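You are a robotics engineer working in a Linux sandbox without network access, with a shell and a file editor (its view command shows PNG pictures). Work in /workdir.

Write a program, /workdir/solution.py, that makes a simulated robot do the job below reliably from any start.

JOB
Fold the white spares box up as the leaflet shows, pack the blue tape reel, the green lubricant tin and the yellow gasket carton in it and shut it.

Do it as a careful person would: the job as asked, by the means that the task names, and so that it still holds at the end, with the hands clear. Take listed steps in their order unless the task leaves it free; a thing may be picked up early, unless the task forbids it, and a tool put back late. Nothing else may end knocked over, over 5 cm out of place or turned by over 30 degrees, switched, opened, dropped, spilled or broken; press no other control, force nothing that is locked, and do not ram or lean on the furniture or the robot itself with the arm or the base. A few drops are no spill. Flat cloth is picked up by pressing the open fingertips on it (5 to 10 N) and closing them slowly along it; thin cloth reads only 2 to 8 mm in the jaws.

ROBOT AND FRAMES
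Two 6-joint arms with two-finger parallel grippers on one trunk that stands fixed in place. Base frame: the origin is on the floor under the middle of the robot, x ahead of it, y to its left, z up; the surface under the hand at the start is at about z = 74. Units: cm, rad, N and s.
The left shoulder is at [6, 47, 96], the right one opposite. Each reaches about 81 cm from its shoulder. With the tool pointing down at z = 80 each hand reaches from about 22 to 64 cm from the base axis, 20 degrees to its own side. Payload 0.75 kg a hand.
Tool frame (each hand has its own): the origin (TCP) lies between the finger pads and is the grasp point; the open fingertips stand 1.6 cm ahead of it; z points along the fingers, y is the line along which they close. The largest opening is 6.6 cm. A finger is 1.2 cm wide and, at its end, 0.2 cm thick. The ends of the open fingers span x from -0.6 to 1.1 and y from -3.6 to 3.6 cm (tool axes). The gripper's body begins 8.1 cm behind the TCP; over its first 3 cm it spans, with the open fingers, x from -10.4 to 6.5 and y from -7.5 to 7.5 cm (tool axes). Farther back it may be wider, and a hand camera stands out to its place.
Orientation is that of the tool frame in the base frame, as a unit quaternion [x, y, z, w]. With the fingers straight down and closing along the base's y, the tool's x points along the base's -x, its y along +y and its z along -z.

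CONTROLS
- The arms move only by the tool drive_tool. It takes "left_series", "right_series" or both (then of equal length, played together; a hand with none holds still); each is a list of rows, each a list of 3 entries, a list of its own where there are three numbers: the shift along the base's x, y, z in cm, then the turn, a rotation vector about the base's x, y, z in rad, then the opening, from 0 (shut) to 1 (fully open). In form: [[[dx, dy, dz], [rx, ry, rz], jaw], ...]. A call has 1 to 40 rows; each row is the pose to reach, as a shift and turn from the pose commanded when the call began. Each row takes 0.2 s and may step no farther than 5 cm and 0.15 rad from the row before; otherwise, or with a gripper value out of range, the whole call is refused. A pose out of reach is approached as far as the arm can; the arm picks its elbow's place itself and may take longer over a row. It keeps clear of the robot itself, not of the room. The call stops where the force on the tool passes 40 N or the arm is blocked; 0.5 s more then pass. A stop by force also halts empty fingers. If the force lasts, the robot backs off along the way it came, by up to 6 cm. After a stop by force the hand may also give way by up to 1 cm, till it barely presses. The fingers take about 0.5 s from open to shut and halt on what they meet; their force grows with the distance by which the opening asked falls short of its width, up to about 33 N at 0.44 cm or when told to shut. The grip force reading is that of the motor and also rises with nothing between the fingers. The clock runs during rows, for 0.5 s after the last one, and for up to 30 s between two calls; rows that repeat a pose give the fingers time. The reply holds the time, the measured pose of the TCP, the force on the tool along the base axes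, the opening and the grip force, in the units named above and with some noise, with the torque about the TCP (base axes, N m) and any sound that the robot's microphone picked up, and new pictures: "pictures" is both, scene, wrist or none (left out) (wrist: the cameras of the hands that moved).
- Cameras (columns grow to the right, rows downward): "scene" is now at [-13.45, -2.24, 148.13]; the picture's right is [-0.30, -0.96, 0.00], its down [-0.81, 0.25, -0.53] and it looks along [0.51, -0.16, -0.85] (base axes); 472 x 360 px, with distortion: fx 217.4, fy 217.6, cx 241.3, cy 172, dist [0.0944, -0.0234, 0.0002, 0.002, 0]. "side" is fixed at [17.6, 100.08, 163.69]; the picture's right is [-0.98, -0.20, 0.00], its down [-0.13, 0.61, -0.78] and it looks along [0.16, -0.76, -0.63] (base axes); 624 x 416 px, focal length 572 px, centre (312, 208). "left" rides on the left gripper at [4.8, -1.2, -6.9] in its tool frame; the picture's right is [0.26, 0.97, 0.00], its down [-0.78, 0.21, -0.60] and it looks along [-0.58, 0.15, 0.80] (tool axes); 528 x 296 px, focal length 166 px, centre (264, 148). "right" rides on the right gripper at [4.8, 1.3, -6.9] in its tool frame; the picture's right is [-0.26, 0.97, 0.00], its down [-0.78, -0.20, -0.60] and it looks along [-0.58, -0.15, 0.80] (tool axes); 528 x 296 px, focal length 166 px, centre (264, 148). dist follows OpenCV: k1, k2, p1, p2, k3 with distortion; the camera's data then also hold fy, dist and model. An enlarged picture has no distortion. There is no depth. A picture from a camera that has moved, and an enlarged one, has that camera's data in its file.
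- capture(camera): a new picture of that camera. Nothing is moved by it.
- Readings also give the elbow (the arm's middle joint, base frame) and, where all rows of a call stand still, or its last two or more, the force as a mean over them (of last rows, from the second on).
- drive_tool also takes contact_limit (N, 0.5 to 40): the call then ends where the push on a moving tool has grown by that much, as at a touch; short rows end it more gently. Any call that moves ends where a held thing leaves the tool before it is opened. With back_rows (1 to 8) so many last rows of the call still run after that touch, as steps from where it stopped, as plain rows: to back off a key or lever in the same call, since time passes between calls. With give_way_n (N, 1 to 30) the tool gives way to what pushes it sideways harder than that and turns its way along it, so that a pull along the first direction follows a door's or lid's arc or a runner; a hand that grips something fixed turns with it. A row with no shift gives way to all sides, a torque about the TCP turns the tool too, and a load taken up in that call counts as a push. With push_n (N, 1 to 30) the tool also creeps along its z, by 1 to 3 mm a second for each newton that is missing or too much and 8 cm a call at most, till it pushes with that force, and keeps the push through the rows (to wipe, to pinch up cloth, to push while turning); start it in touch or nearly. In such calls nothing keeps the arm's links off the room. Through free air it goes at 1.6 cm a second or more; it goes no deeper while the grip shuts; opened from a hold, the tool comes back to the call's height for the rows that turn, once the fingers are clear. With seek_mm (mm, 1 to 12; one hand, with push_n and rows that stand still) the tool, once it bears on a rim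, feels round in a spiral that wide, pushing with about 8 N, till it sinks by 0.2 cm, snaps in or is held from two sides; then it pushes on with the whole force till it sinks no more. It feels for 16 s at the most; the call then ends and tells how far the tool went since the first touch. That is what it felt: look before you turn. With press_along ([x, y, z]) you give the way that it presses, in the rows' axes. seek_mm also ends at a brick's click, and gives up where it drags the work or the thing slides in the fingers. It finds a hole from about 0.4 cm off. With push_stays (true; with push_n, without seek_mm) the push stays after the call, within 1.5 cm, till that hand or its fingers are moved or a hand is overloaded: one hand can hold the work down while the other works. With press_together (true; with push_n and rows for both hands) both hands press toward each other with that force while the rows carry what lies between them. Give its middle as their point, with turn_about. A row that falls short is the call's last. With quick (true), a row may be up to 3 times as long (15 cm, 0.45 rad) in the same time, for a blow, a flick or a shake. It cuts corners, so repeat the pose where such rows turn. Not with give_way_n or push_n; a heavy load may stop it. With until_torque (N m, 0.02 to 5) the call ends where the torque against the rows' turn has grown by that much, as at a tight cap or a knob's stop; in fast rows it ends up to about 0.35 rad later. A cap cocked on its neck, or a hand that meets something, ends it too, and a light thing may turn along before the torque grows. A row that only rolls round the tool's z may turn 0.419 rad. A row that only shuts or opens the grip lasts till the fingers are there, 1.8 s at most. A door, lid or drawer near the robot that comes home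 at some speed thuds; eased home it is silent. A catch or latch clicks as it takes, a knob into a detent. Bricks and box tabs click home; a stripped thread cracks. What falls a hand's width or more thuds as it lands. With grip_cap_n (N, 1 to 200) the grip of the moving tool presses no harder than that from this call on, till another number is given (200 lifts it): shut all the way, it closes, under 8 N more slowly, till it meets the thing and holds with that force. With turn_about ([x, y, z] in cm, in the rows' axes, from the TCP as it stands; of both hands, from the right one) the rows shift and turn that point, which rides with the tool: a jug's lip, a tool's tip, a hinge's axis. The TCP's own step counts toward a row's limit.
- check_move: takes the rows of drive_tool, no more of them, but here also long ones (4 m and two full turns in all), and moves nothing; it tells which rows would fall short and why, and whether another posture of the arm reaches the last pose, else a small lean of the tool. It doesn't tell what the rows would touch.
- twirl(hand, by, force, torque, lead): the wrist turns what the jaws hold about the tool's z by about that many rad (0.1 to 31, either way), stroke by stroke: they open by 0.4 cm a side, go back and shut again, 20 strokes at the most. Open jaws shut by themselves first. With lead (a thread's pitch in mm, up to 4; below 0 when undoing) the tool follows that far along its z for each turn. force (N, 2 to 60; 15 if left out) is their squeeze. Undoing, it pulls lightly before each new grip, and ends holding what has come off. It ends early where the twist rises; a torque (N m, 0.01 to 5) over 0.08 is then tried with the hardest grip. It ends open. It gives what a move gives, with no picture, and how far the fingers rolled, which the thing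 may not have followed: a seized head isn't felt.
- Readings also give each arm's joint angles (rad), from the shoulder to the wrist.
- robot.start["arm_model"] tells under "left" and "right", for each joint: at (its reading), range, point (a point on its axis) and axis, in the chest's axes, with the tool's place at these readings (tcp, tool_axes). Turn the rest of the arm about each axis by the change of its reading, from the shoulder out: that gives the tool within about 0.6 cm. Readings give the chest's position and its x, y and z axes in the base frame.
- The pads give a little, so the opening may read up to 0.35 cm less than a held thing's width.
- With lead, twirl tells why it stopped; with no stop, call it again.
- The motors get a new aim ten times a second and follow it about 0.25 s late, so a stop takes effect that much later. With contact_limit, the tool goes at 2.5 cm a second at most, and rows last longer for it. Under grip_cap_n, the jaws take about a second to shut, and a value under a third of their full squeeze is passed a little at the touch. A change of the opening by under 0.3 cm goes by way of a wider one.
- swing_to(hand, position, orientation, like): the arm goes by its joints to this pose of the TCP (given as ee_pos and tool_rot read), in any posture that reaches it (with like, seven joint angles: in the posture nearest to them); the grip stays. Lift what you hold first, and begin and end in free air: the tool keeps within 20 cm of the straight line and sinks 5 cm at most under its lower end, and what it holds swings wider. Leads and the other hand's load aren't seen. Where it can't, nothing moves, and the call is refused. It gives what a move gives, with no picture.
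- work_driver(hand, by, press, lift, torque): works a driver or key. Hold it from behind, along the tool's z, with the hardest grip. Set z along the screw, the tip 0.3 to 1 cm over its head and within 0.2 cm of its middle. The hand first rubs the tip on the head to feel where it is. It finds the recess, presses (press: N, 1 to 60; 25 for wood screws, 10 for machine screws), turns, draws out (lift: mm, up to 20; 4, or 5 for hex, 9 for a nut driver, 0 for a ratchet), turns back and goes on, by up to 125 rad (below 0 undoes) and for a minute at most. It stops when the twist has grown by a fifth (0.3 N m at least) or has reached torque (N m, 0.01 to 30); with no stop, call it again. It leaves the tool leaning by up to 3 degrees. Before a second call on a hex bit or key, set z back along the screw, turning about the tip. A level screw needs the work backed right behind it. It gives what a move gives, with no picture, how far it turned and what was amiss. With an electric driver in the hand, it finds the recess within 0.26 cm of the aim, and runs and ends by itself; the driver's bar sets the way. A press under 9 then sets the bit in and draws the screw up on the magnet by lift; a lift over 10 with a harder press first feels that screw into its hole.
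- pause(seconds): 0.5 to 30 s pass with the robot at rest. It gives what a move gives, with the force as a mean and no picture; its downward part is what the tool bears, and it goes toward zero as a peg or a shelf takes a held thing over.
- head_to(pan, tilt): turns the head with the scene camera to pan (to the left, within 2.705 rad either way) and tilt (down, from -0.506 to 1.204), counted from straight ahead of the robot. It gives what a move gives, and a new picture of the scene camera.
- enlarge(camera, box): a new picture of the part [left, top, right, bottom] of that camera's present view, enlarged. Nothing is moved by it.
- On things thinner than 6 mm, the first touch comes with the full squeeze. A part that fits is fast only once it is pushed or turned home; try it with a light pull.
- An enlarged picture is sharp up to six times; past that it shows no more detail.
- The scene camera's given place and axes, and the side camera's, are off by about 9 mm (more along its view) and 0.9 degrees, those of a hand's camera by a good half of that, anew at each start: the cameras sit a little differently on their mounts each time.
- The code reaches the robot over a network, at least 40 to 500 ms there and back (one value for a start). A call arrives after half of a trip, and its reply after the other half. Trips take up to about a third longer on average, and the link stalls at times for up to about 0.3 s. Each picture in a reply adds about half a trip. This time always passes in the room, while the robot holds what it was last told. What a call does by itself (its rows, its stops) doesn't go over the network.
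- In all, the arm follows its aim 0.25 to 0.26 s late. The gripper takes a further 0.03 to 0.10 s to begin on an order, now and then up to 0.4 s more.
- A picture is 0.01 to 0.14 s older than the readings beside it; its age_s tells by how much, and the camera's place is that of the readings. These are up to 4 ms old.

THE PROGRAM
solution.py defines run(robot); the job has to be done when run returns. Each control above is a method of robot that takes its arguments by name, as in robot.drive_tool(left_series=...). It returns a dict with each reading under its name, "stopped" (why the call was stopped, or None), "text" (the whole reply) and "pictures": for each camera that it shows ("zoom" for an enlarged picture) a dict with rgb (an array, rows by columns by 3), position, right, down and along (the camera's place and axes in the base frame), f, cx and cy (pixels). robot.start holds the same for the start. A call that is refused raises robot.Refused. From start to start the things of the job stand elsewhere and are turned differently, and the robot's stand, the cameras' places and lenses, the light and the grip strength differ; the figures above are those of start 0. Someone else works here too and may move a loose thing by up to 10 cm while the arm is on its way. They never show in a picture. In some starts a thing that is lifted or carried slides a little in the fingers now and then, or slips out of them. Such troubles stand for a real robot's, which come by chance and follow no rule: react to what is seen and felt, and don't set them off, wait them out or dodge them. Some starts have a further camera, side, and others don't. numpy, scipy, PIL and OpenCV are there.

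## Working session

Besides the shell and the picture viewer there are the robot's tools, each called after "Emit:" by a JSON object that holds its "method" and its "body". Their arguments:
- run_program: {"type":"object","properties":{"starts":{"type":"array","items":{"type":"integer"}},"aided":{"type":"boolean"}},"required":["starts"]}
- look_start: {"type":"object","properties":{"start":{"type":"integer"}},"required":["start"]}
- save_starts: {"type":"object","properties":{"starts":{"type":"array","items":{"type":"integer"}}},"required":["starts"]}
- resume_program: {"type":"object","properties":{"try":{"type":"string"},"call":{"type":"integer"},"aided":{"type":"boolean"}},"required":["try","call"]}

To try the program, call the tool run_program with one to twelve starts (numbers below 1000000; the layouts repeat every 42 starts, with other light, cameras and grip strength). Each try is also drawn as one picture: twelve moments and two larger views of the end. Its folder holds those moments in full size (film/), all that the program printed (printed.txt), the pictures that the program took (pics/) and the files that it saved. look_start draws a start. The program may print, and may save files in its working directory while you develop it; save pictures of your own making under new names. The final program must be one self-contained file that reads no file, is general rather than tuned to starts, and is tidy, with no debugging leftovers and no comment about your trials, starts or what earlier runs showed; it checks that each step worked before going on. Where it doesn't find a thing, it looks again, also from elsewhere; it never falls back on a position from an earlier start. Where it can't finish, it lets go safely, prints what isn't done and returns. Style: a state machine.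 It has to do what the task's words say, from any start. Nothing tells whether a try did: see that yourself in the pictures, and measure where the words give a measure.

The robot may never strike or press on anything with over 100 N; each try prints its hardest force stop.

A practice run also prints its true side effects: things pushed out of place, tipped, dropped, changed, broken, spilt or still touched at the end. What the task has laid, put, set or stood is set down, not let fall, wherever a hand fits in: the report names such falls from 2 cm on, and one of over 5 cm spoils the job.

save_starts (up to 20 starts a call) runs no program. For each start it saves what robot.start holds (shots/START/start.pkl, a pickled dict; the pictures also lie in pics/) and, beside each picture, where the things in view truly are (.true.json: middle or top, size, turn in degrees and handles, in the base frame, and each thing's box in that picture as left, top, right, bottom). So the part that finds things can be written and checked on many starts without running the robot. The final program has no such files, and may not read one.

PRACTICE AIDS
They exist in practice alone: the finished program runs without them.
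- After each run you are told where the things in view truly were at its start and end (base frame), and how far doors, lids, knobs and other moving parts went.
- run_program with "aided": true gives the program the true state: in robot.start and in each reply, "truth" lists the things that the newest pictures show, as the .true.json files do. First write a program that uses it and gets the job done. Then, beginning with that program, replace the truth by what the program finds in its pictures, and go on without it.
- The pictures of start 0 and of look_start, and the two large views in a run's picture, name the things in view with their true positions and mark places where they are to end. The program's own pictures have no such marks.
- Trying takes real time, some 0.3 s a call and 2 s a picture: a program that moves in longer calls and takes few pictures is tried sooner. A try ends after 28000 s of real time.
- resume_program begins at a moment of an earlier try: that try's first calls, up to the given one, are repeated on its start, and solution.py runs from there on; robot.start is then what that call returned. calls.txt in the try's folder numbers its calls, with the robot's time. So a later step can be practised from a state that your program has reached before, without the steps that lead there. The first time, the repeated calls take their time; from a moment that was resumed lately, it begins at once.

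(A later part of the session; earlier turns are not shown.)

```bash
cd /workdir; sed -n 210,365p src/steps.py
```

```text
        print(f'   prise in {miss @ flap.out:.1f} z{miss[2]:.1f}', end='')  #dev
        for angle in (6, 12, 18, 26):
            self.rig.anchor(arm)
            self.trace(arm, [finger_at(flap.face(angle, flap.length, offset) + miss, R, finger)],
                       pushes=PRISE_FORCE * flap.normal(angle + 90) + UP, step=0.5)
            stayed = np.linalg.norm(np.cross(self.tip(arm, finger) - miss - flap.crease, flap.along)) > flap.length - 0.7
            print(f' {angle}:{np.linalg.norm(np.cross(self.tip(arm, finger) - miss - flap.crease, flap.along)) - flap.length:.1f},{flap.angle_at(self.tip(arm, finger) - miss):.0f}', end='')  #dev
            if not stayed:
                break
        print()  #dev
        self.rig.anchor(arm)
        self.go(arm, beside(self.tip(arm, finger)[2] + 0.2), push=np.zeros(3))
        self.rig.settle(arm, 0.3, 2)
        return stayed

    def fold(self, flap, angle, places, width=OPENING, offsets=(0, 2, -2)):
        """Prises a flap off the table, scoops it up with one finger and pushes it over to this angle."""
        start, slant, radius = max(self.box.angles[flap.name], 8), 45, flap.length - 1.1

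        def stroke(offset, side, swing):
            R = straddle(flap.out, -slant, side, 0, swing)
            points = [flap.face(a, flap.length, offset) + 1.1 * R[:, 2] for a in np.linspace(min(start, 90 - slant), 90 - slant, 4)]
            points[0][2] = max(points[0][2], 0.3)
            entry = np.r_[(flap.face(min(start, 90 - slant), flap.length, offset) + flap.out)[:2], points[0][2]]
            return ([finger_at(p, R, side) for p in [entry + 5 * UP, entry] + points]
                    + [finger_at(flap.face(a, radius, offset), R, side, width) for a in (90, angle)])

        options = [(0.1 * abs(offset) + (swing / 20) ** 2, arm, [stroke(offset, side, swing)[i] for i in (0, 1, 5, 6, 7)], (offset, side, swing))
                   for offset, arm, side, swing in product(offsets, (self.left, self.right), (1, -1), (0, 15, -15, 30, -30))]
        card = np.vstack([self.box.outline(**{flap.name: a}) for a in (start, 90, angle)])
        arm, _, (offset, side, swing), hold = yield from self.pair(options, width, self.holds_on(places), card, 'fold the ' + flap.name)
        other, poses = self.other(arm), stroke(offset, side, swing)
        self.outcomes = [{flap.name: 0.6 * angle, **{ear: -38 for ear in HINGES if PANELS[ear][0] == flap.name}}]
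        self.attempts[flap.name] += 1
        self.park(arm)
        self.hold(other, *hold, -3 * flap.out)
        self.approach(arm, poses[1], OPENING, poses[0])
        if start < 11:
            any(self.prise(arm, flap, poses[0][1], side, offset) for _ in range(3))
            self.go(arm, poses[1])
        arm.pushing = side
        self.trace(arm, poses[2:6], pushes=FEED * np.array([flap.push(a, start, radius) for a in np.linspace(start, 90 - slant, 4)]))
        self.sweep(arm, flap, angle, poses[0][1], radius, offset, side, width)
        self.leave(arm)
        self.leave(other)

    def fold_side(self, flap):
        places = [(0.05 * (6 + u), flap.out * u + v * V + CARD * UP) for u in (-5, -2.5, 0) for v in (-3, 0, 3)]
        return self.fold(flap, 156, places)

    def fold_wing(self, flap):
        """Folds a wing flat onto the lid, which lies on the table."""
        places = [(0.1 * abs(d - 6), flap.crease - d * flap.out + a * flap.along + CARD / 2 * UP) for d in (5, 8, 11) for a in (-2, 1)]
        return self.fold(flap, 160, places, offsets=(0,))

    def fold_inner(self):
        return self.fold(FRONT, 45, [(0.1 * abs(u) + 0.3 * (v + 8), np.array([u, v, CARD])) for u in (0, 4, -4, 7, -7) for v in (-8, -6.6)])

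    def fold_tuck(self, angle=88):
        """Grips the tuck flap, with the lid in the air, and twists it round its crease; the lid is lowered meanwhile."""
        def grasp(back, flap, finger, sway):
            F, t = panel_frames({'back': back, 'lid': self.box.angles['lid'], 'flap': flap})['flap']
            z = F @ [np.sin(sway), -np.cos(sway), 0]
            return F @ [0, 22.1, CARD / 2] + t, np.c_[np.cross(finger * F[:, 2], z), finger * F[:, 2], z]

        def stroke(lowered, finger, sway, count):
            stops = np.linspace([back, start], [back - lowered, angle], count + 1)
            return [back_off(grasp(back, start, finger, sway), 5)] + [grasp(*stop, finger, sway) for stop in stops] + [grasp(back, 0.6 * angle, finger, sway)]

        back, start = self.box.angles['back'], self.box.angles['flap']
        options = [(4 * sway ** 2 + abs(lowered - 10) / 10, arm, stroke(lowered, finger, sway, 3), (lowered, finger, sway))
                   for arm, lowered, finger, sway in product((self.left, self.right), (0, 10, 20), (1, -1), (0, 0.25, -0.25))]
        cost, arm, _, choice, _ = self.only(self.rank(options, self.box.outline()), 'fold the tuck flap')
        yield cost
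        print('   tuck', arm.hand, round(cost, 1), choice)  #dev
        poses = stroke(*choice, 12)
        self.outcomes = [{'flap': 0.6 * angle, 'lid': 2}]
        self.park(self.other(arm))
        self.approach(arm, poses[1], 4.5, poses[0], near=3)
        self.rig.grip(arm, 0, grip_cap_n=200)
        for part in (poses[2:6], poses[6:10], poses[10:-1]):
            self.rig.anchor(arm)
            self.trace(arm, part)
            self.log(arm); self.peek((0, 10, 6))  #dev
        self.rig.take(self.robot.pause(seconds=4))
        self.rig.anchor(arm)
        self.go(arm, poses[-1], step=1.5)
        self.rig.grip(arm, 3.0)
        self.leave(arm)

    def press(self, place, force, what, outcomes):
        """Presses down on a place near the front wall with the shut fingertips."""
        options = [((slant / 20) ** 2 + 0.2 * abs(offset), arm, [raised(pose, 5), pose], None)
                   for arm, offset, slant, side in product((self.left, self.right), (0, 3, -3), (0, 12, -12, 24, -24), (1, -1))
                   for pose in [(place + offset * U, straddle(U, slant, side))]]
        cost, arm, poses, _, _ = self.only(self.rank(options, self.box.outline()), what)
        yield cost
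        self.outcomes = outcomes
        self.park(self.other(arm))
        self.approach(arm, poses[1], 0, poses[0])
        for share in (0.4, 0.7, 1.0):
            self.rig.anchor(arm)
            self.bear(arm, -share * force * UP, hold=2)
            self.log(arm); self.peek(place, 12)  #dev
        self.leave(arm)

    def seat(self):
        """Presses the top of the rolled front wall down, so that its tabs go into their slots."""
        return self.press(np.array([0, -5.5, 4.8]), 24, 'press the front wall home', [HALF_ROLLED])

    def fold_ear(self, name, angle=166):
        """Grips an ear of a standing side from above and twists it round its crease."""
        su, sv = (1 if name[-1] == 'R' else -1), (1 if name[-2] == 'B' else -1)
        side, start = PANELS[name][0], self.box.angles[name]

        def grasp(wall, ear, finger, tilt):
            F, t = panel_frames({side: wall, name: ear})[name]
            z = F @ [-su * np.cos(tilt), np.sin(tilt), 0]
            return F @ [su * 11.5, sv * (9.45 - 0.25 * sv), CARD / 2] + t, np.c_[np.cross(finger * F[:, 2], z), finger * F[:, 2], z]

        def stroke(wall, finger, tilt, count):
            first = grasp(self.box.angles[side], start, finger, tilt)
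            return ([back_off(first, 5), first] + [grasp(wall, a, finger, tilt) for a in np.linspace(start, angle, count + 1)[1:]]
                    + [grasp(UPRIGHT, angle / 2, finger, tilt)])

        options = [(4 * tilt ** 2 + abs(wall - 88) / 8, arm, stroke(wall, finger, tilt, 4), (wall, finger, tilt))
                   for arm, wall, finger, tilt in product((self.left, self.right), (76, 82, 88), (1, -1), (0, 0.25, -0.25))]
        places = [(0.03 * (6 + su * u), np.array([u, v, CARD])) for u in (-su * 5, -su * 2.5, 0) for v in (-3, 0, 3)]
        arm, _, choice, hold = yield from self.pair(options, 2.5, self.holds_on(places), self.box.outline(), 'fold the ' + name)
        other, poses = self.other(arm), stroke(*choice, 12)
        self.outcomes = [{name: 86, side: 87}]
        self.park(arm)
        self.hold(other, *hold, 0 * U)
        self.approach(arm, poses[1], 2.5, poses[0], near=3)
        self.rig.grip(arm, 0, grip_cap_n=200)
        for part in (poses[2:6], poses[6:10], poses[10:-1]):
            self.rig.anchor(arm)
            self.trace(arm, part)
        self.rig.take(self.robot.pause(seconds=4))
        self.peek()  #dev
        self.rig.anchor(arm)
        self.trace(arm, poses[-3:8:-1] + poses[-1:], step=1.5)
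        self.bear(arm, -3 * UP)
        self.rig.grip(arm, 2.0)
        self.leave(arm)
        self.leave(other)

    def stroke(self, out, stops, holds, offsets, what, outcomes, keys, sways=(0, 8, -8, 16, -16), last=None, blocked=np.inf, **angles):
        """Leads one hand through stops in the plane across a crease, while the other one holds the card.

        A stop is (finger, its place, slant, opening, push). A finger that presses down may stay `blocked` cm short of its stop."""
        def pose(stop, offset, side, sway):
            finger, place, slant, width, _ = stop
            return finger_at(place + offset * np.cross(UP, out), straddle(out, -slant, side, sway), finger * side, width)

        options = [(0.1 * abs(offset) + (sway / 15) ** 2, arm, [pose(stops[i], offset, side, sway) for i in (0, 1, *keys, -1)], (offset, side, sway))
```

```bash
cd /workdir; cat src/job.py
```

```text
# ---------------------------------------------------------------- the things
CARRY_FORCE = 12.0
SLANTS = (0, 12, 24, 34, 44)


def hover(pose):
    """The pose from which the hand's camera sees all of a thing that is to be gripped in this one."""
    return back_off(pose, 7 / -pose[1][2, 2])


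class Packer(Folder):
    def look_for(self, thing, near, within):
        """Looks with the head's camera closely at each patch of a thing's colour, and failing that with the hands' from above."""
        def view(place, reach):
            return self.cal.scene_view(self.enlarge(place + reach * np.array([U + V, U - V, V - U, -U - V])))

        wide = view(near, within)
        patches = [place + TABLE * UP for place, _ in thing.guesses(wide, thing.pixels(wide), near, within)]
        for place in sorted(patches, key=lambda place: self.gap(place[None], thing)[0] <= 0):
            if thing.find(view(place, 12), self.box, place, 5):
                return True
        for arm, place in ((self.right, (32, -8)), (self.left, (32, 12)), (self.right, (44, -20)), (self.left, (48, 18))):
            self.park(self.other(arm))
            q = arm.posture(np.array([*place, TABLE + 22]), axes(lean(12, U), U))
            if q is not None:
                self.travel(arm, q, OPENING)
                if thing.find(arm.view(self.capture(arm)), self.box, near, 60):
                    return True
        return False

    def picks(self, thing, steepest):
        """The best ways to grip a thing: (cost, arm, poses, (heading, slant)); the fingers close across their heading."""
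        middle, card = self.box.local(thing.place) + thing.size[2] / 2 * UP, self.box.outline()
        points, blocks = hand_shape(min(OPENING, thing.size[1] + 2.0))
        headings = np.radians(np.arange(0, 360, 20)) if thing.round else thing.yaw - self.box.yaw + np.array([0, np.pi])
        options = []
        for slant, heading, side, cant in product(SLANTS, headings, (1, -1), (0,) if thing.round else (0, 9, -9)):
            toward = turn(UP * heading) @ U
            R = turn(toward * np.radians(cant)) @ axes(lean(slant, toward), side * toward)
            pose = (middle + R[:, 2] * (thing.size[2] / 2 - 0.3 - 0.55 * abs(R[2, 0]) - 1.5 * abs(R[2, 1])) / -R[2, 2], R)
            if slant <= steepest and (slant or side > 0):
                tip, R = self.pose(*pose)
                gap = min(self.gap(tip + points @ R.T, thing).min(), block_gap(card, (tip, R), blocks) + 0.4)
                cost = (slant / 20) ** 2 + abs(cant) / 3 + np.exp((0.8 - gap) / 0.35)
                options += [(cost, arm, [hover(pose), pose], (heading, slant)) for arm in (self.left, self.right)]
        return [pick for arm, slant in product((self.left, self.right), SLANTS)
                for pick in self.rank([o for o in options if o[1] is arm and o[3][1] == slant], card, 3, BODY)]

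    def move(self, thing, targets, steepest=44):
        """Takes a thing to one of the targets: (cost, place in the base frame, the heading to set it down with or None)."""
        options, start = [], self.box.local(thing.place)
        for cost, arm, poses, (heading, slant), _ in self.picks(thing, steepest):
            shoulder = arm.points[0]
            near = []
            for target in sorted((t for t in targets if np.linalg.norm((t[1] - shoulder)[:2]) < 58 + 0.4 * slant), key=lambda t: t[0]):
                if len(near) < 8 and all(np.linalg.norm(target[1] - t[1]) > 2.5 for t in near):
                    near.append(target)
            for more, place, wanted in near:
                swing = np.arctan2(*(place - shoulder)[1::-1]) - np.arctan2(*(thing.place - shoulder)[1::-1])
                turns = swing + np.array([0, 0.7, -0.7]) if wanted is None else wanted - self.box.yaw - heading + np.array([0, np.pi])
                for spin in (turns + np.pi) % (2 * np.pi) - np.pi:
                    def carried(part):
                        R = turn(UP * spin * part)
                        return start + part * (self.box.local(place) - start) + R @ (poses[1][0] - start), R @ poses[1][1]

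                    way = [raised(carried(part), 4) for part in (0.2, 0.5, 0.8)] + [hover(carried(1)), carried(1)]
                    options.append((cost + more + 0.3 * abs(spin), arm, poses + way, (place, spin)))
        cost, arm, poses, (place, spin), _ = self.only(self.rank(options, self.box.outline(), 1, BODY), 'move the ' + thing.name)
        yield cost
        print('   move', thing.name, arm.hand, round(cost, 1), thing.place, '->', place, 'spin', round(spin, 2), (self.box.R @ poses[1][1])[:, 2])  #dev
        self.park(self.other(arm))
        self.travel(arm, arm.posture(*self.pose(*poses[0])), min(OPENING, thing.size[1] + 2.0))
        was, yaw = thing.place, thing.yaw
        if not thing.find(arm.view(self.capture(arm)), self.box, was, 14):
            thing.place = None
            raise Failed(f'the {thing.name} is not where it was')
        self.check(thing)  #dev
        twist = 0.0 if thing.round else (thing.yaw - yaw + np.pi / 2) % np.pi - np.pi / 2
        if np.linalg.norm(thing.place - was) > 2.0 or abs(twist) > 0.25:
            raise Failed(f'the {thing.name} has moved')
        tip, R = self.pose(*poses[1])
        hold = turn(UP * twist) @ (tip - was), turn(UP * twist) @ R
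        self.rig.move(arm, (thing.place + hold[0] + 2.4 * UP, hold[1]), step=2)
        self.rig.settle(arm)
        self.rig.move(arm, (thing.place + hold[0], None))
        self.rig.settle(arm, 0.2, 1)
        self.rig.grip(arm, 0, hold=3, grip_cap_n=CARRY_FORCE)
        self.log(arm)  #dev
        if abs(arm.width - thing.size[1] + 0.1) > 0.45:
            raise Failed(f'the {thing.name} was not gripped')
        self.rig.anchor(arm)
        self.bring(arm, thing, hold, place, spin - twist)

    def bring(self, arm, thing, hold, place, spin):
        """Carries a gripped thing no higher than it must go, sets it down and looks where it lies.

        If the hand meets something it tries a higher way, and failing that it puts the thing back."""
        def pose(part, height):
            R = turn(UP * spin * part)
            return start + part * (place - start) + R @ hold[0] + height * UP, R @ hold[1]

        def lead(path, step):
            stopped = self.rig.follow(arm, path, step=step)
            if arm.width < thing.size[1] - 0.7:
                thing.place = None
                raise Failed(f'the {thing.name} slipped out of the fingers')
            self.rig.settle(arm, 0.15, 2)
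            self.log(arm)  #dev
            return stopped

        start, card = thing.place, self.box.outline()
        parts = np.linspace(0, 1, int(np.linalg.norm(place - start) / 1.5) + 3)
        heights = []
        for at in start + parts[:, None] * (place - start):
            under = card[np.linalg.norm((card - at)[:, :2], axis=1) < thing.radius + 3.5, 2]
            crowded = self.gap(at[None], thing)[0] < thing.radius + 3.5 or self.box.holds(at)
            heights.append(max(under.max(initial=0) - at[2] + 1.2, Clutter.LOW + 0.4 if crowded else 2.0))
        up = self.rig.line(arm, [pose(0, heights[0])])
        way = up[-1:] + self.rig.line(arm, [pose(*stop) for stop in zip(parts, heights)], up[-1])
        self.rig.line(arm, [pose(1, 0)], way[-1])      # fails, if it must, before the thing is lifted
        lead(up, 1.0)
        if lead(way, 1.6) and lead([lifted(arm.q, 12), lifted(way[-1], 12), way[-1]], 1.6):
            lead([lifted(arm.q, 6), lifted(way[0], 12), way[0]], 1.6)
            place, spin = start, 0.0
        lead(self.rig.line(arm, [pose(1, 2.3 if self.box.holds(place) else 1.2)]), 1.0)
        self.rig.move(arm, pose(1, 0), step=0.6)
        self.rig.bear(arm, -3 * UP)
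        self.rig.grip(arm, min(OPENING, arm.width + 0.9), hold=2)
        self.rig.anchor(arm)
        self.rig.move(arm, (arm.tip - 2.5 * arm.R[:, 2], None), hover(pose(1, 0)), step=1.5, push=np.zeros(3))
        thing.place, thing.yaw = place, thing.yaw + spin
        if not thing.find(arm.view(self.capture(arm)), self.box, place, 14):
            thing.place = None
        self.check(thing)  #dev

    def free_places(self, thing):
        """Places on the table with room for a thing and the fingers, and how much room each has to spare."""
        places = map_points(self.box.origin[2])[::6, 20:-20:6][self.clutter.seen[::6, 20:-20:6]]
        hull = cv2.convexHull(self.box.outline()[:, :2].astype(np.float32))
        card = [-cv2.pointPolygonTest(hull, (x, y), True) for x, y, _ in places]
        spare = np.minimum(self.gap(places, thing), card) - thing.radius - 1.8
        return places[spare > 0], spare[spare > 0]

    def slot(self, thing):
        """The place in the box near a thing's own at which it has most room."""
        best = (-np.inf,)
        for shift in product(np.arange(-1.5, 1.6, 0.25), repeat=2):
            place = np.r_[thing.slot + shift, CARD]
            rim = thing.solid(place, 0)
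            gaps = [other.gap(self.box.world(rim)).min() for other in self.things
                    if other.inside and other.place is not None and other is not thing]
            best = max(best, (min(0.6, room_in_box(rim), *gaps) - 0.2 * np.linalg.norm(shift), *place))
        return self.box.world(best[1:])

    def packed(self, thing):
        """Whether it lies in the box, clear of the other things and of the ways of the wings and the tuck flap."""
        if not thing.inside:
            return False
        rim = thing.solid(thing.place, thing.yaw)
        earlier = [other.gap(rim).min() for other in self.things[:self.things.index(thing)]]
        return room_in_box(self.box.local(rim)) > -0.2 and min(earlier, default=0) > -0.35


def room_in_box(points):
    return min(8.1 - np.abs(points[:, 0]).max(), points[:, 1].min() + 4.1, 5.6 - points[:, 1].max())


# ---------------------------------------------------------------- the job
# Spots (x, y, turn, tilt) at which both arms reach well for each stage, the better ones first.
def spots(xs, ys, turns):
    return [np.array([x, y, yaw, 0.0]) for yaw, y, x in product(turns, ys, xs)]


LENGTHWAYS = spots((35, 33, 31), (5, 8, 2), (-90, -75, -105))
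CROSSWAYS = spots((47, 44, 50, 31), (7, 4), (0,))
FRONTWAYS = spots((34, 32), (5, 2, 9), (0, -10))
ROLLING = spots((35, 33), (2, 4, 0), (3, 12))
TIPPING = spots((33, 31), (3, 0, 6), (-30, -42))
TIPPED = spots((24,), (7.5,), (-69, -63, -75)) + spots((27,), (1, 4), (-50,)) + spots((25.5, 22.5), (7.5, 10, 4), (-69, -60))
SHUTTING = spots((35, 37, 33), (2, 4, 0), (-5,))
EARS = ('earFL', 'earFR', 'earBR', 'earBL')
LIFTED = 8


class Job(Packer):
    """The states. Each one judges the box as it was last seen, does one thing and names the state that follows."""
    seatings = 0

    def price(self, steps, spot=None):
        """What the dearest of the steps would cost with the box at this spot."""
        was, worst = self.box, 0.0
        self.box = was if spot is None else was.at(*spot)
        try:
            base = self.card_cost(self.box)
            for step in steps:
                worst = max(worst, next(step())) if base + worst < self.too_dear else worst
            return base + worst
        except Failed:
            return np.inf
        finally:
            self.box = was

    def work(self, choices, spots, fair=5.0):
        """Does the first step of one of the choices if that can be done well here; else takes the box to a better spot."""
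        astray = min(np.sum(((spot - self.box.spot) / [3, 3, 9, 10]) ** 2) for spot in spots)
        best = (self.too_dear, None, None)
        for spot, steps in product([None] * int(astray < fair) + spots, choices):
            cost = self.price(steps, spot) + (astray if spot is None else 0.0)
            print('      price', spot, round(cost, 1))  #dev
            if cost < best[0] - 1.0 and (spot is None or np.abs((spot - self.box.spot) / [1, 1, 3, 10]).max() > 1):
                best = (cost, spot, steps)
            if best[0] < fair:
                break
        _, spot, steps = best
        if steps is None:
            raise NoWay('there is no spot at which the hands reach')
        self.do(steps[0]() if spot is None else self.carry(spot) if any(self.wall_grasps()) else self.drag(spot))

    def do(self, step):
        self.stale = True
        for _ in step:
            pass

    def flat_spots(self):
        yaw = self.box.spot[2]
        return [np.r_[spot[:2], yaw, 0] for spot in (LENGTHWAYS[:9] if abs(yaw + 90) < 45 else CROSSWAYS)]

    def route(self):
        """Points of the table that the card will sweep over."""
        def first_clear(spots, angles):
            box = Box(self.box.origin, 0, angles)
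            return max(spots, key=lambda spot: min(2.5, self.clutter.gap(box.at(*spot).outline()).min()))

        sides = dict.fromkeys(('sideL', 'sideR') + EARS, 90)
        tray = dict(sides, front=90, top=90, inner=90)
        stages = [(self.flat_spots(), {}), (LENGTHWAYS, {}), (FRONTWAYS, sides), (ROLLING, dict(sides, front=20, top=40)), (TIPPING, tray),
                  (TIPPED, dict(tray, back=45)), (SHUTTING, dict(tray, back=45))]
        points, was = [], self.box.spot
        for spots, angles in stages:
            spot = first_clear(spots, angles)
            points += [Box(self.box.origin, 0, angles).at(*at).outline() for at in np.linspace(was, spot, 9)[2 * (not points):]]
            was = spot
        return cKDTree(np.vstack(points)[:, :2])

    def survey(self):
        self.calibrate()
        middle = np.array([44, 0, TABLE])
        view = self.cal.scene_view(self.enlarge(middle + np.array(list(product((-22, 30), (-44, 52), (0,)))), 0))
        for thing in self.things:
            if not thing.find(view, self.box, middle, 42) and not self.look_for(thing, middle, 32):
                raise Failed(f'the {thing.name} is not to be seen')
            self.check(thing)  #dev
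        self.clutter = Clutter(view, self.box, self.things)
        self.zone = self.route()
        return 'clear'

    def in_the_way(self, thing):
        return self.zone.query(thing.solid(thing.place, thing.yaw)[:, :2])[0].min() < 2.8

    def found(self, thing):
        if thing.place is None and not self.look_for(thing, np.array([44, -8, TABLE]), 42):
            raise Failed(f'the {thing.name} is not to be seen')
        return thing

    def clear(self):
        todo = [thing for thing in self.things if self.in_the_way(self.found(thing))]
        if not todo:
            return 'sides'
        thing = min(todo, key=lambda thing: np.linalg.norm(thing.place - self.right.points[0]))
        places, spare = self.free_places(thing)
        reach = np.linalg.norm((places - self.right.points[0])[:, :2], axis=1)
        costs = (0.05 * np.linalg.norm(places - thing.place, axis=1) + np.maximum(reach - 54, 0) ** 2 / 25 + 2 * np.exp(-spare / 0.7)
                 + np.maximum(28 - reach, 0) / 2)
        aside = self.zone.query(places[:, :2])[0] - thing.radius - 3.6
        best = places[np.argmin(costs + 100 * (aside < 0))]
        costs = np.where(aside < 0, 9 + 0.15 * np.linalg.norm(places - best, axis=1) + np.exp(-spare), costs)
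        self.do(self.move(thing, [(cost, place, None) for cost, place in zip(costs, places) if cost < self.too_dear]))
        return 'clear'

    def flap_steps(self, flap, fold, offsets=(0, 2, -2)):
        """A flap that has twice stayed flat when prised is pinched up first."""
        pinch = self.box.angles[flap.name] < LIFTED and self.attempts[flap.name] % 4 > 1
        return [partial(self.lift, flap, offsets)] * int(pinch) + [partial(fold, flap)]

    def sides(self):
        todo = [flap for flap in SIDES if self.box.angles[flap.name] < 84]
        if not todo:
            return 'ears'
        todo.sort(key=lambda flap: (self.box.angles[flap.name] < LIFTED, -(self.box.R @ flap.out)[0]))
        self.work([self.flap_steps(flap, self.fold_side) for flap in todo], LENGTHWAYS if any(self.wall_grasps()) else self.flat_spots())
        return 'sides'

    def ears(self):
        todo = [name for name in EARS if self.box.angles[name] < 68]
        if not todo:
            return 'crease'
        self.work([[partial(self.fold_ear, todo[0])]], spots((37,), (5, 2, 8), (-90,)) + LENGTHWAYS)
        return 'ears'

    def crease(self):
        angles = self.box.angles
        if angles['top'] + angles['inner'] > 23 and angles['front'] > 8:
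            return 'front'
        started = angles['front'] + angles['top'] + angles['inner'] >= LIFTED
        first = self.fold_inner if self.attempts['inner'] % 3 == 2 else partial(self.lift, FRONT)
        self.work([[first] * (not started) + [self.crease_front]], FRONTWAYS)
        return 'crease'

    def rolled(self):
        """Whether the front wall stands, as it does only with its inner panel down; once its tabs have clicked the tray is fast."""
        if self.box.angles['front'] < 75 and not self.fixed:
            self.rig.clicks = 0
            return False
        tray = {**dict.fromkeys(('sideL', 'sideR', 'earFL', 'earFR'), 90), **ROLLED}
        self.box.bend(tray)
        self.fixed = tray if self.rig.clicks else {}
        return True

    def front(self):
        if not self.rolled():
            self.seatings = 0
            self.work([[self.roll]], ROLLING, 13)
        elif not self.fixed and self.seatings < 2:
            self.seatings += 1
            self.do(self.seat())
        else:
            return 'back'
        return 'front'

    def back(self):
        if not self.rolled():
            return 'front'
        if self.box.angles['back'] > 33:
            self.box.bend({'earBL': 89, 'earBR': 89})
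            return 'wings'
        self.work([[self.raise_back]], TIPPING)
        return 'back'

    def wings(self):
        todo = [flap for flap in WINGS if self.box.angles[flap.name] < 86]
        if not todo:
            return 'tuck'
        self.work([self.flap_steps(todo[0], self.fold_wing, (0,))], [spot + [0, 0, 0, self.box.angles['back']] for spot in TIPPED], 9)
        return 'wings'

    def tuck(self):
        if self.box.angles['tilt'] > 5:
            self.do(self.carry(SHUTTING[0]))
        elif self.box.angles['flap'] < 42:
            self.work([[self.fold_tuck]], SHUTTING)
        else:
            return 'pack'
        return 'tuck'

    def pack(self):
        if np.abs((SHUTTING[0] - self.box.spot) / [3, 3, 10, 5]).max() > 1:
            self.do(self.carry(SHUTTING[0]))
            return 'pack'
        for thing in self.things:
            seen = copy(thing)
            if thing.inside and not seen.find(self.scene, self.box, self.box.origin, 10):
                thing.place = None
            elif thing.inside and (thing.place is None or np.linalg.norm(seen.place - thing.place) > 0.8):
                thing.place, thing.yaw, thing.inside = seen.place, seen.yaw, seen.inside
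        thing = next((thing for thing in self.things if not self.packed(self.found(thing))), None)
        if thing is None:
            return 'close'
        step = self.move(thing, [(0.0, self.slot(thing), self.box.yaw)], 24)
        try:
            next(step)
        except Failed:
            places, spare = self.free_places(thing)
            costs = (0.3 * np.linalg.norm(places[:, :2] - [36, -16], axis=1) + 2 * np.exp(-spare / 0.7)
                     + 9 * (np.linalg.norm(places - thing.place, axis=1) < 4))
            step = self.move(thing, [(cost, place, None) for cost, place in zip(costs, places)])
        self.do(step)
        return 'pack'

    def close(self):
        over = self.box.angles['back'] + self.box.angles['lid']
        if self.box.angles['back'] > 82 and over > 175:
            return 'done'
        if over > 150:
            self.do(self.press(folded(self.box.angles, 'lid', 0, 19, -0.1), 14, 'press the lid down', [SHUT]))
        else:
            self.work([[self.shut]], SHUTTING)
        return 'close'

    def withdraw(self):
        """Lets go of whatever the hands hold or press on and draws them back."""
        for arm in (self.left, self.right):
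            self.rig.anchor(arm)
            if arm.tip[2] < TABLE + 16:
                self.rig.follow(arm, [arm.goal], width=min(OPENING, arm.width + 1.5), push=np.zeros(3), hold=2)
                self.leave(arm)


# state: (what it stands for, how many turns it may take)
STATES = {'survey': ('find the blank and the things', 3), 'clear': ('clear the work place', 14), 'sides': ('fold the sides up', 28),
          'ears': ('fold the ears in', 18), 'crease': ('crease the front wall', 18), 'front': ('roll the front wall home', 18),
          'back': ('fold the back wall up', 9), 'wings': ('fold the wings in', 32),
          'tuck': ('fold the tuck flap in', 8), 'pack': ('pack the things', 20),
          'close': ('shut the lid', 9)}


def run(robot):
    job, state = begin(robot)  #dev
    job, state = Job(robot), 'survey'  #final
    turns = Counter()
    while state != 'done' and turns[state] < STATES[state][1]:
        turns[state] += 1
        try:
            if job.stale:
                job.look()
            job.turn(state)  #dev
            state, job.too_dear = getattr(job, state)(), TOO_DEAR
        except (Failed, robot.Refused) as trouble:
            print(f'Could not {STATES[state][0]}: {trouble}')
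            if isinstance(trouble, NoWay):
                job.too_dear = min(3 * job.too_dear, 9 * TOO_DEAR)
            with suppress(Failed, robot.Refused):
                job.withdraw()
    with suppress(Failed, robot.Refused):
        job.park()
    left = [] if state == 'done' else [what for what, _ in list(STATES.values())[list(STATES).index(state):]]
    job.finish(state, turns)  #dev
    print('Not done: ' + '; '.join(left) if left else 'The box is folded, packed and shut.')
```

```bash
cd /workdir; sed -n 365,422p src/steps.py; cat src/work.py
```

```text
        options = [(0.1 * abs(offset) + (sway / 15) ** 2, arm, [pose(stops[i], offset, side, sway) for i in (0, 1, *keys, -1)], (offset, side, sway))
                   for offset, arm, side, sway in product(offsets, (self.left, self.right), (1, -1), sways)]
        arm, poses, choice, hold = yield from self.pair(options, stops[keys[-1]][3], holds, self.box.outline(**angles), what, -1)
        other, side = self.other(arm), choice[1]
        self.outcomes = outcomes
        self.park(arm)
        self.hold(other, *hold, -3 * out)
        was = self.tip(other, hold[2])
        self.approach(arm, poses[1], stops[1][3], poses[0])
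        self.rig.grip(arm, stops[1][3], grip_cap_n=200)
        for stop in stops[2:last]:
            self.box.origin[:2] += (self.box.R @ (self.tip(other, hold[2]) - was))[:2]
            self.rig.anchor(arm)
            arm.pushing = stop[0] * side
            if self.trace(arm, [pose(stop, *choice)], stop[3], stop[4]):
                raise Failed(f'it took too much force to {what}')
            print(np.array(stop[1][1:]).round(1), self.tip(arm, -side)[1:].round(1), self.tip(arm, side)[1:].round(1), (self.box.R.T @ arm.force).round(), end=''); self.peek((0, -6, 3), 12)  #dev
            if stop[4][2] < -2.5 and self.tip(arm, arm.pushing)[2] > stop[1][2] + blocked:
                raise Failed(f'something was in the way to {what}')
        return arm, lambda stop: pose(stop, *choice)

    def crease_front(self):
        """Scoops the front wall up against a finger of the holding hand and bends its inner panel over."""
        def holds(arm, card):
            options = []
            for u, tilt, side, sway in product((0, 1.2, -1.2), (30, 36, 42), (1, -1), (0, 10, -10, 20, -20)):
                pose = finger_at(np.array([u, -5.25, CARD + 0.1]), straddle(-V, tilt, side, sway), -side, 2.8)
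                options.append((0.1 * abs(tilt - 36) + (sway / 15) ** 2 + self.hand_cost([pose], card), [back_off(raised(pose, 3), 4), pose], 2.8, -side))
            return sorted(options, key=lambda o: o[0])

        edge = folded(self.box.angles, 'inner', 0, -14.92, 0)
        low = edge * [1, 1, 0] + max(0.45, edge[2] - 1.2) * UP
        stops = [(1, place, 45, OPENING, 0 * V) for place in (low - V + 6 * UP, low - V, low + 0.9 * V)]
        stops += [(1, on_front(wall, top, 20, radius), 45, width, pressing(wall + top + 20, force))
                  for wall, top, radius, width, force in ((5, 5, 2.7, OPENING, 1), (20, 10, 1.8, OPENING, 2), (42, 12, 1.0, 4.8, 3), (45, 30, 1.1, 4.8, 6),
                                                          (45, 50, 1.3, 4.8, 6), (45, 68, 1.6, 4.8, 5))]
        stops += [(1, on_front(30, 25, 15, 2.7), 45, OPENING, 0 * V)]
        arm, _ = yield from self.stroke(-V, stops, holds, (4, -4, 5.5, -5.5), 'crease the front wall', [CREASED], (5, 8))
        self.leave(arm)
        self.leave(self.other(arm))

    def roll(self):
        """Pushes the front wall up, rolls its inner panel over the ears and pinches the two together."""
        def on_wall(angle, radius):
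            return folded({'front': angle}, 'front', 0, -5.91 - radius, 0)

        wall = self.box.angles['front']
        low = on_wall(wall, 3.4) * [1, 1, 0] + max(0.4, on_wall(wall, 3.4)[2] - 0.5) * UP
        entry = low - 3 * V
        stops = [(1, place, 45, OPENING, 0 * V) for place in (entry + 6 * UP - 3 * V, entry, low)]
        stops += [(1, on_wall(angle, 3.3), 45, OPENING, pressing(angle, 2)) for angle in (max(wall, 35), 60, 84)]
        stops += [(1, on_wall(45, 3.0), 45, OPENING, 0 * V), (1, np.array([0, -17.5, 3.5]), 45, OPENING, 0 * V)]
        top, inner = np.clip([self.box.angles['top'], self.box.angles['inner']], (15, 5), (38, 26))
        stops += [(-1, on_front(30, top, inner, 3.0) - 1.2 * V, 50, 3.0, 0 * V)]
        for wall, more, width, force in ((42, 0, 3.0, 1), (55, 2, 3.6, 2), (66, 6, 4.2, 3), (74, 13, 4.4, 3)):
            stops.append((-1, on_front(wall, top + more, inner + more, 3.1), 50, width, pressing(wall + top + inner + 2 * more, force)))
        for angles, height, on, down in (((77, 54, 36), 2.6, 0.5, 3), ((78, 72, 40), 2.4, 0, 4), ((84, 88, 42), 2.2, 0, 4), ((87, 95, 48), 1.8, 0.5, 5)):
            place = on_front(*angles, 3.1)


# ---------------------------------------------------------------- working at the box
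TOO_DEAR = 25.0      # what a move may cost in awkward postures and tight gaps


def straddle(out, tilt, side, sway=0, swing=0):
    """Tool axes with the finger on this side of the tool toward `out`, and higher than the other by the tilt.

    The hand sways about the line of the tips and swings about the upright (degrees)."""
    t, s, w = np.radians([tilt, sway, swing])
    y = out * np.cos(t) + UP * np.sin(t)
    z = turn(y * s) @ (out * np.sin(t) - UP * np.cos(t))
    return turn(UP * w) @ np.c_[np.cross(side * y, z), side * y, z]


def finger_at(point, R, finger, width=OPENING):
    """The pose in which the fingertip on this side is at the point."""
    return point - finger * width / 2 * R[:, 1], R


def back_off(pose, by):
    return pose[0] - by * pose[1][:, 2], pose[1]


def raised(pose, by):
    return pose[0] + by * UP, pose[1]


def lifted(posture, by):
    """The posture with the hand about so many cm higher, by the shoulder alone."""
    return posture - by * np.array([0, 0.02, 0, 0, 0, 0])


class Bench:
    """The robot together with what it knows of the box. Places are in the box frame unless named otherwise."""

    def __init__(self, robot):
        self.robot = robot
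        self.rig = Rig(robot)
        self.left, self.right = (self.rig.arms[h] for h in HANDS)
        self.box = self.cal = self.clutter = self.scene = None
        self.things, self.views, self.attempts, self.too_dear = things(), {}, Counter(), TOO_DEAR
        self.outcomes, self.fixed, self.stale = [], {}, False      # what the last step may have done to the creases; those that are fast

    def rest(self, arm):
        """The posture in which an arm is out of the way and its camera looks at the work place from the side."""
        side = 1 if arm is self.left else -1
        return arm.posture(np.array([32, 2 + 36 * side, 105.0]), axes(lean(39, [0.1, -side]), [-0.1, side, 0]))

    def park(self, *arms):
        for arm in arms or (self.left, self.right):
            if np.abs(arm.goal - self.rest(arm)).max() > 0.15:
                self.travel(arm, self.rest(arm), OPENING)

    def capture(self, arm):
        return self.robot.capture(camera=arm.hand)['pictures'][arm.hand]

    def enlarge(self, points, margin=10, camera='scene'):
        px, size = self.views[camera].project(points), np.array(self.views[camera].rgb.shape[1::-1])
        low = np.clip(px.min(0) - margin, 0, size - 30)
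        high = np.clip(px.max(0) + margin, low + 30, size)
        return self.robot.enlarge(camera=camera, box=[int(v) for v in (*low, *high)])['pictures']['zoom']

    def sights(self, points, margin, arms):
        """Close views of these points from the head and from the hands at rest."""
        views = [self.cal.scene_view(self.enlarge(points, margin))]
        for arm in arms:
            if arm.hand not in self.views:
                self.views[arm.hand] = arm.view(self.capture(arm))
            views.append(arm.view(self.enlarge(points, margin, arm.hand), slack=(1.0, 0.03)))
        return [Sight(view, self.clutter) for view in views]

    def look(self):
        """Finds the box's place and creases anew; where it is not as expected, it looks again, more widely."""
        self.park()
        for wide in (False, False, True):
            points = np.vstack([self.box.copy().bend(outcome).outline() for outcome in [{}] + self.outcomes])
            loose = [h for h in HINGES if abs(self.box.angles[h]) > 5 and h not in self.fixed]
            outcomes = self.outcomes + [{h: self.box.angles[h] for h in loose}] * wide
            sights = self.sights(points, 70 if wide else 8, (self.left, self.right) if outcomes else ())
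            box, share = track(self.box, sights, outcomes, loose, wide)
            print('   track', wide, round(share, 2))  #dev
            moved = np.linalg.norm(box.origin - self.box.origin) > 5
            if share > (0.45 if wide else 0.55) and (wide or not moved):
                self.box, self.scene, self.outcomes, self.stale = box, sights[0].view, [], False
                return
            if moved and share > 0.4:
                self.box = box
        raise Failed('the box is not to be made out')

    def calibrate(self):
        rig = self.rig
        self.park()
        self.views = {'scene': View(rig.take(self.robot.head_to(pan=0.25, tilt=0.95))['pictures']['scene'])}
        self.box, score = find_blank(self.views['scene'])
        outline = np.c_[SAMPLES[:, 1:3], np.zeros(len(SAMPLES))]
        self.cal = cal = Calibration(rig, self.box, self.enlarge(self.box.world(outline)))
        cal.refine([0])
        for arm in rig.arms.values():
            mounts = []
            for q in cal.postures(arm, 5):
                rig.follow(arm, [q], step=3.5, hold=1, pictures='wrist')
                cal.add(arm, rig.reply['pictures'][arm.hand])
                if len(mounts) < 2:
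                    pic = self.robot.enlarge(camera=arm.hand, box=[164, 60, 364, 172])['pictures']['zoom']
                    mount, share = camera_on_fingers(arm, pic)
                    if share > 0.85:
                        mounts.append(mount)
                        cal.fingers[arm.hand] = np.mean(mounts, 0)
                cal.refine([len(cal.shots) - 1])
            self.park(arm)
        report = cal.refine()
        print(report)  #dev

    # -- poses in the box frame
    def pose(self, tip, R=None):
        return self.box.world(tip), None if R is None else self.box.R @ R

    def tip(self, arm, finger=0):
        return self.box.local(arm.finger(finger))

    def other(self, arm):
        return self.right if arm is self.left else self.left

    def gap(self, points, but=None):
        """How far points of the base frame are from the clutter and from the things that lie outside the box."""
        if self.clutter is None:
            return np.full(len(points), np.inf)
        others = [thing for thing in self.things if thing is not but and thing.place is not None and not thing.inside]
        return np.min([thing.gap(points) for thing in others + [self.clutter]], 0)

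    def card_cost(self, *boxes):
        """What it costs to have the box lie like this, near the clutter or the robot's stand."""
        points = np.vstack([box.outline() for box in boxes])
        stand = np.maximum(points[:, 0] - STAND_EDGE + 2.0, TABLE + 3.0 - points[:, 2])
        return np.exp((1.2 - min(self.gap(points).min(), stand.min())) / 0.6)

    def hand_cost(self, poses, card, shape=HAND):
        """What it costs to have the hand in these poses, near the table, the stand, the clutter or the card's points."""
        poses = [self.pose(*pose) for pose in poses]
        around = self.gap(np.vstack([tip + shape @ R.T for tip, R in poses])).min()
        return np.exp((1.0 - min(around + 0.3, *(min(clearance(*pose), block_gap(card, pose)) for pose in poses))) / 0.35)

    def arm_cost(self, arm, poses):
        """How badly the arm would do with these poses, and its postures in them."""
        path = [arm.posture(*self.pose(*poses[0]))]
        for pose in poses[1:]:
            path.append(None if path[-1] is None else arm.solve(*self.pose(*pose), path[-1]))
        if path[-1] is None:
            return np.inf, None
        q = np.array(path)
        margins = np.abs(arm.limits - q[..., None]).min(2) / [0.05, 0.06, 0.1, 0.2, 0.1, 0.3]
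        costs = (3 * np.exp(-margins).sum(1) + np.exp((0.65 - q[:, 2]) / 0.15) + np.exp((0.3 - np.abs(q[:, 4])) / 0.1)
                 + (q[:, 3] / 2) ** 2)
        return costs.max() + 0.5 * np.abs(np.diff(q[:, 3])).sum(), q

    def rank(self, options, card, count=1, shape=HAND):
        """The cheapest of the options (cost, arm, poses, choice), each as (cost, arm, poses, choice, postures)."""
        options = sorted(((cost + self.hand_cost(poses, card, shape), *rest, poses, choice) for cost, *rest, poses, choice in options),
                         key=lambda o: o[0])
        best = []
        for cost, arm, poses, choice in options:
            if cost > (best[-1][0] if len(best) == count else self.too_dear):
                break
            more, path = self.arm_cost(arm, poses)
            if cost + more < self.too_dear:
                best = sorted(best + [(cost + more, arm, poses, choice, path)], key=lambda o: o[0])[:count]
        return best

    def arm_gap(self, arm, q, width, other_q, other_width):
        """How far two arms in these postures stay apart."""
        a, b = arm.forward(q), self.other(arm).forward(other_q)
        forearms = [np.linspace(m[2][2], m[2][4], 9) for m in (a, b)]
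        return min(hand_gap(a[:2], width, b[:2], other_width), block_gap(forearms[0], b[:2]) - 4, block_gap(forearms[1], a[:2]) - 4,
                   np.linalg.norm(forearms[0][:, None] - forearms[1], axis=2).min() - 8)

    def room(self, arm, q, width, card):
        """How far the arm in this posture stays from everything."""
        other, pose = self.other(arm), arm.forward(q)[:2]
        return min(clearance(*pose), block_gap(card, pose, np.vstack([BLOCKS, finger_blocks(width)])), pose[0][2] - TABLE - 2.5,
                   self.gap(pose[0] + HAND @ pose[1].T).min(), self.arm_gap(arm, q, width, other.q, other.width))

    def travel(self, arm, q, width=None):
        """Goes by the joints to a posture in free air, by way of higher ones if need be."""
        width = arm.jaw * OPENING if width is None else width
        card = self.box.outline() if self.box else np.zeros((1, 3))
        wide = max(width, arm.width)

        ways = [[q]] + [[lifted(arm.goal, by), lifted(q, by), q] for by in (5, 10, 18)]
        ways += [[lifted(arm.goal, by), self.rest(arm), lifted(q, by), q] for by in (0, 10)]
        needed = min(1.5, self.room(arm, q, wide, card) - 0.3, self.room(arm, arm.goal, wide, card) - 0.3)
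        best = (-np.inf, None)
        for way in ways:
            stops = [arm.goal] + way
            room = min(self.room(arm, p, wide, card) for a, b in zip(stops, stops[1:])
                       for p in np.linspace(a, b, int(np.abs(b - a).max() / 0.1) + 2))
            best = max(best, (room, way), key=lambda b: b[0])
            if room >= needed:
                break
        if best[0] < 0.8: print('   travel via', len(best[1]), round(best[0], 1), round(needed, 1))  #dev
        stopped = self.rig.follow(arm, best[1], step=3.5, width=width, push=np.zeros(3), hold=1)
        self.rig.anchor(arm)
        if stopped:
            raise Failed(f'the {arm.hand} hand met something on its way')

    def go(self, arm, *poses, **options):
        return self.rig.move(arm, *[self.pose(*pose) for pose in poses], **options)

    def trace(self, arm, poses, widths=None, pushes=None, **options):
        """Goes through poses that lie close together, each with its opening and push."""
        path = [arm.goal]
        for pose in poses:
            path.append(self.rig.line(arm, [self.pose(*pose)], path[-1])[-1])
        return self.rig.follow(arm, path[1:], width=widths, push=None if pushes is None else pushes @ self.box.R.T, **options)

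    def together(self, *moves):
        """Takes each (arm, pose, push) a short way at the same time."""
        return self.rig.play({arm: self.rig.rows(arm, self.rig.line(arm, [self.pose(*pose)]), arm.jaw * OPENING, self.box.R @ push, 0.5)
                              for arm, pose, push in moves})

    def bear(self, arm, force, finger=0, **options):
        return self.rig.bear(arm, self.box.R @ np.array(force, float), finger, **options)

    def leave(self, arm, by=6.0):
        """Draws the hand back along its fingers and up; where the wrist allows no more, the shoulder lifts it."""
        self.rig.anchor(arm)
        path, back = [arm.goal], -arm.R[:, 2]
        with suppress(Failed):
            for place in np.linspace(0.5 * (UP + back), by * (0.6 * UP + 0.7 * back), 5):
                path += self.rig.line(arm, [(arm.tip + place, None)], path[-1])
        short = (arm.tip + by * (0.6 * UP + 0.7 * back) - arm.forward(path[-1])[0])[2]
        self.rig.follow(arm, path[1:] + [lifted(path[-1], short)], step=2, push=np.zeros(3))
```

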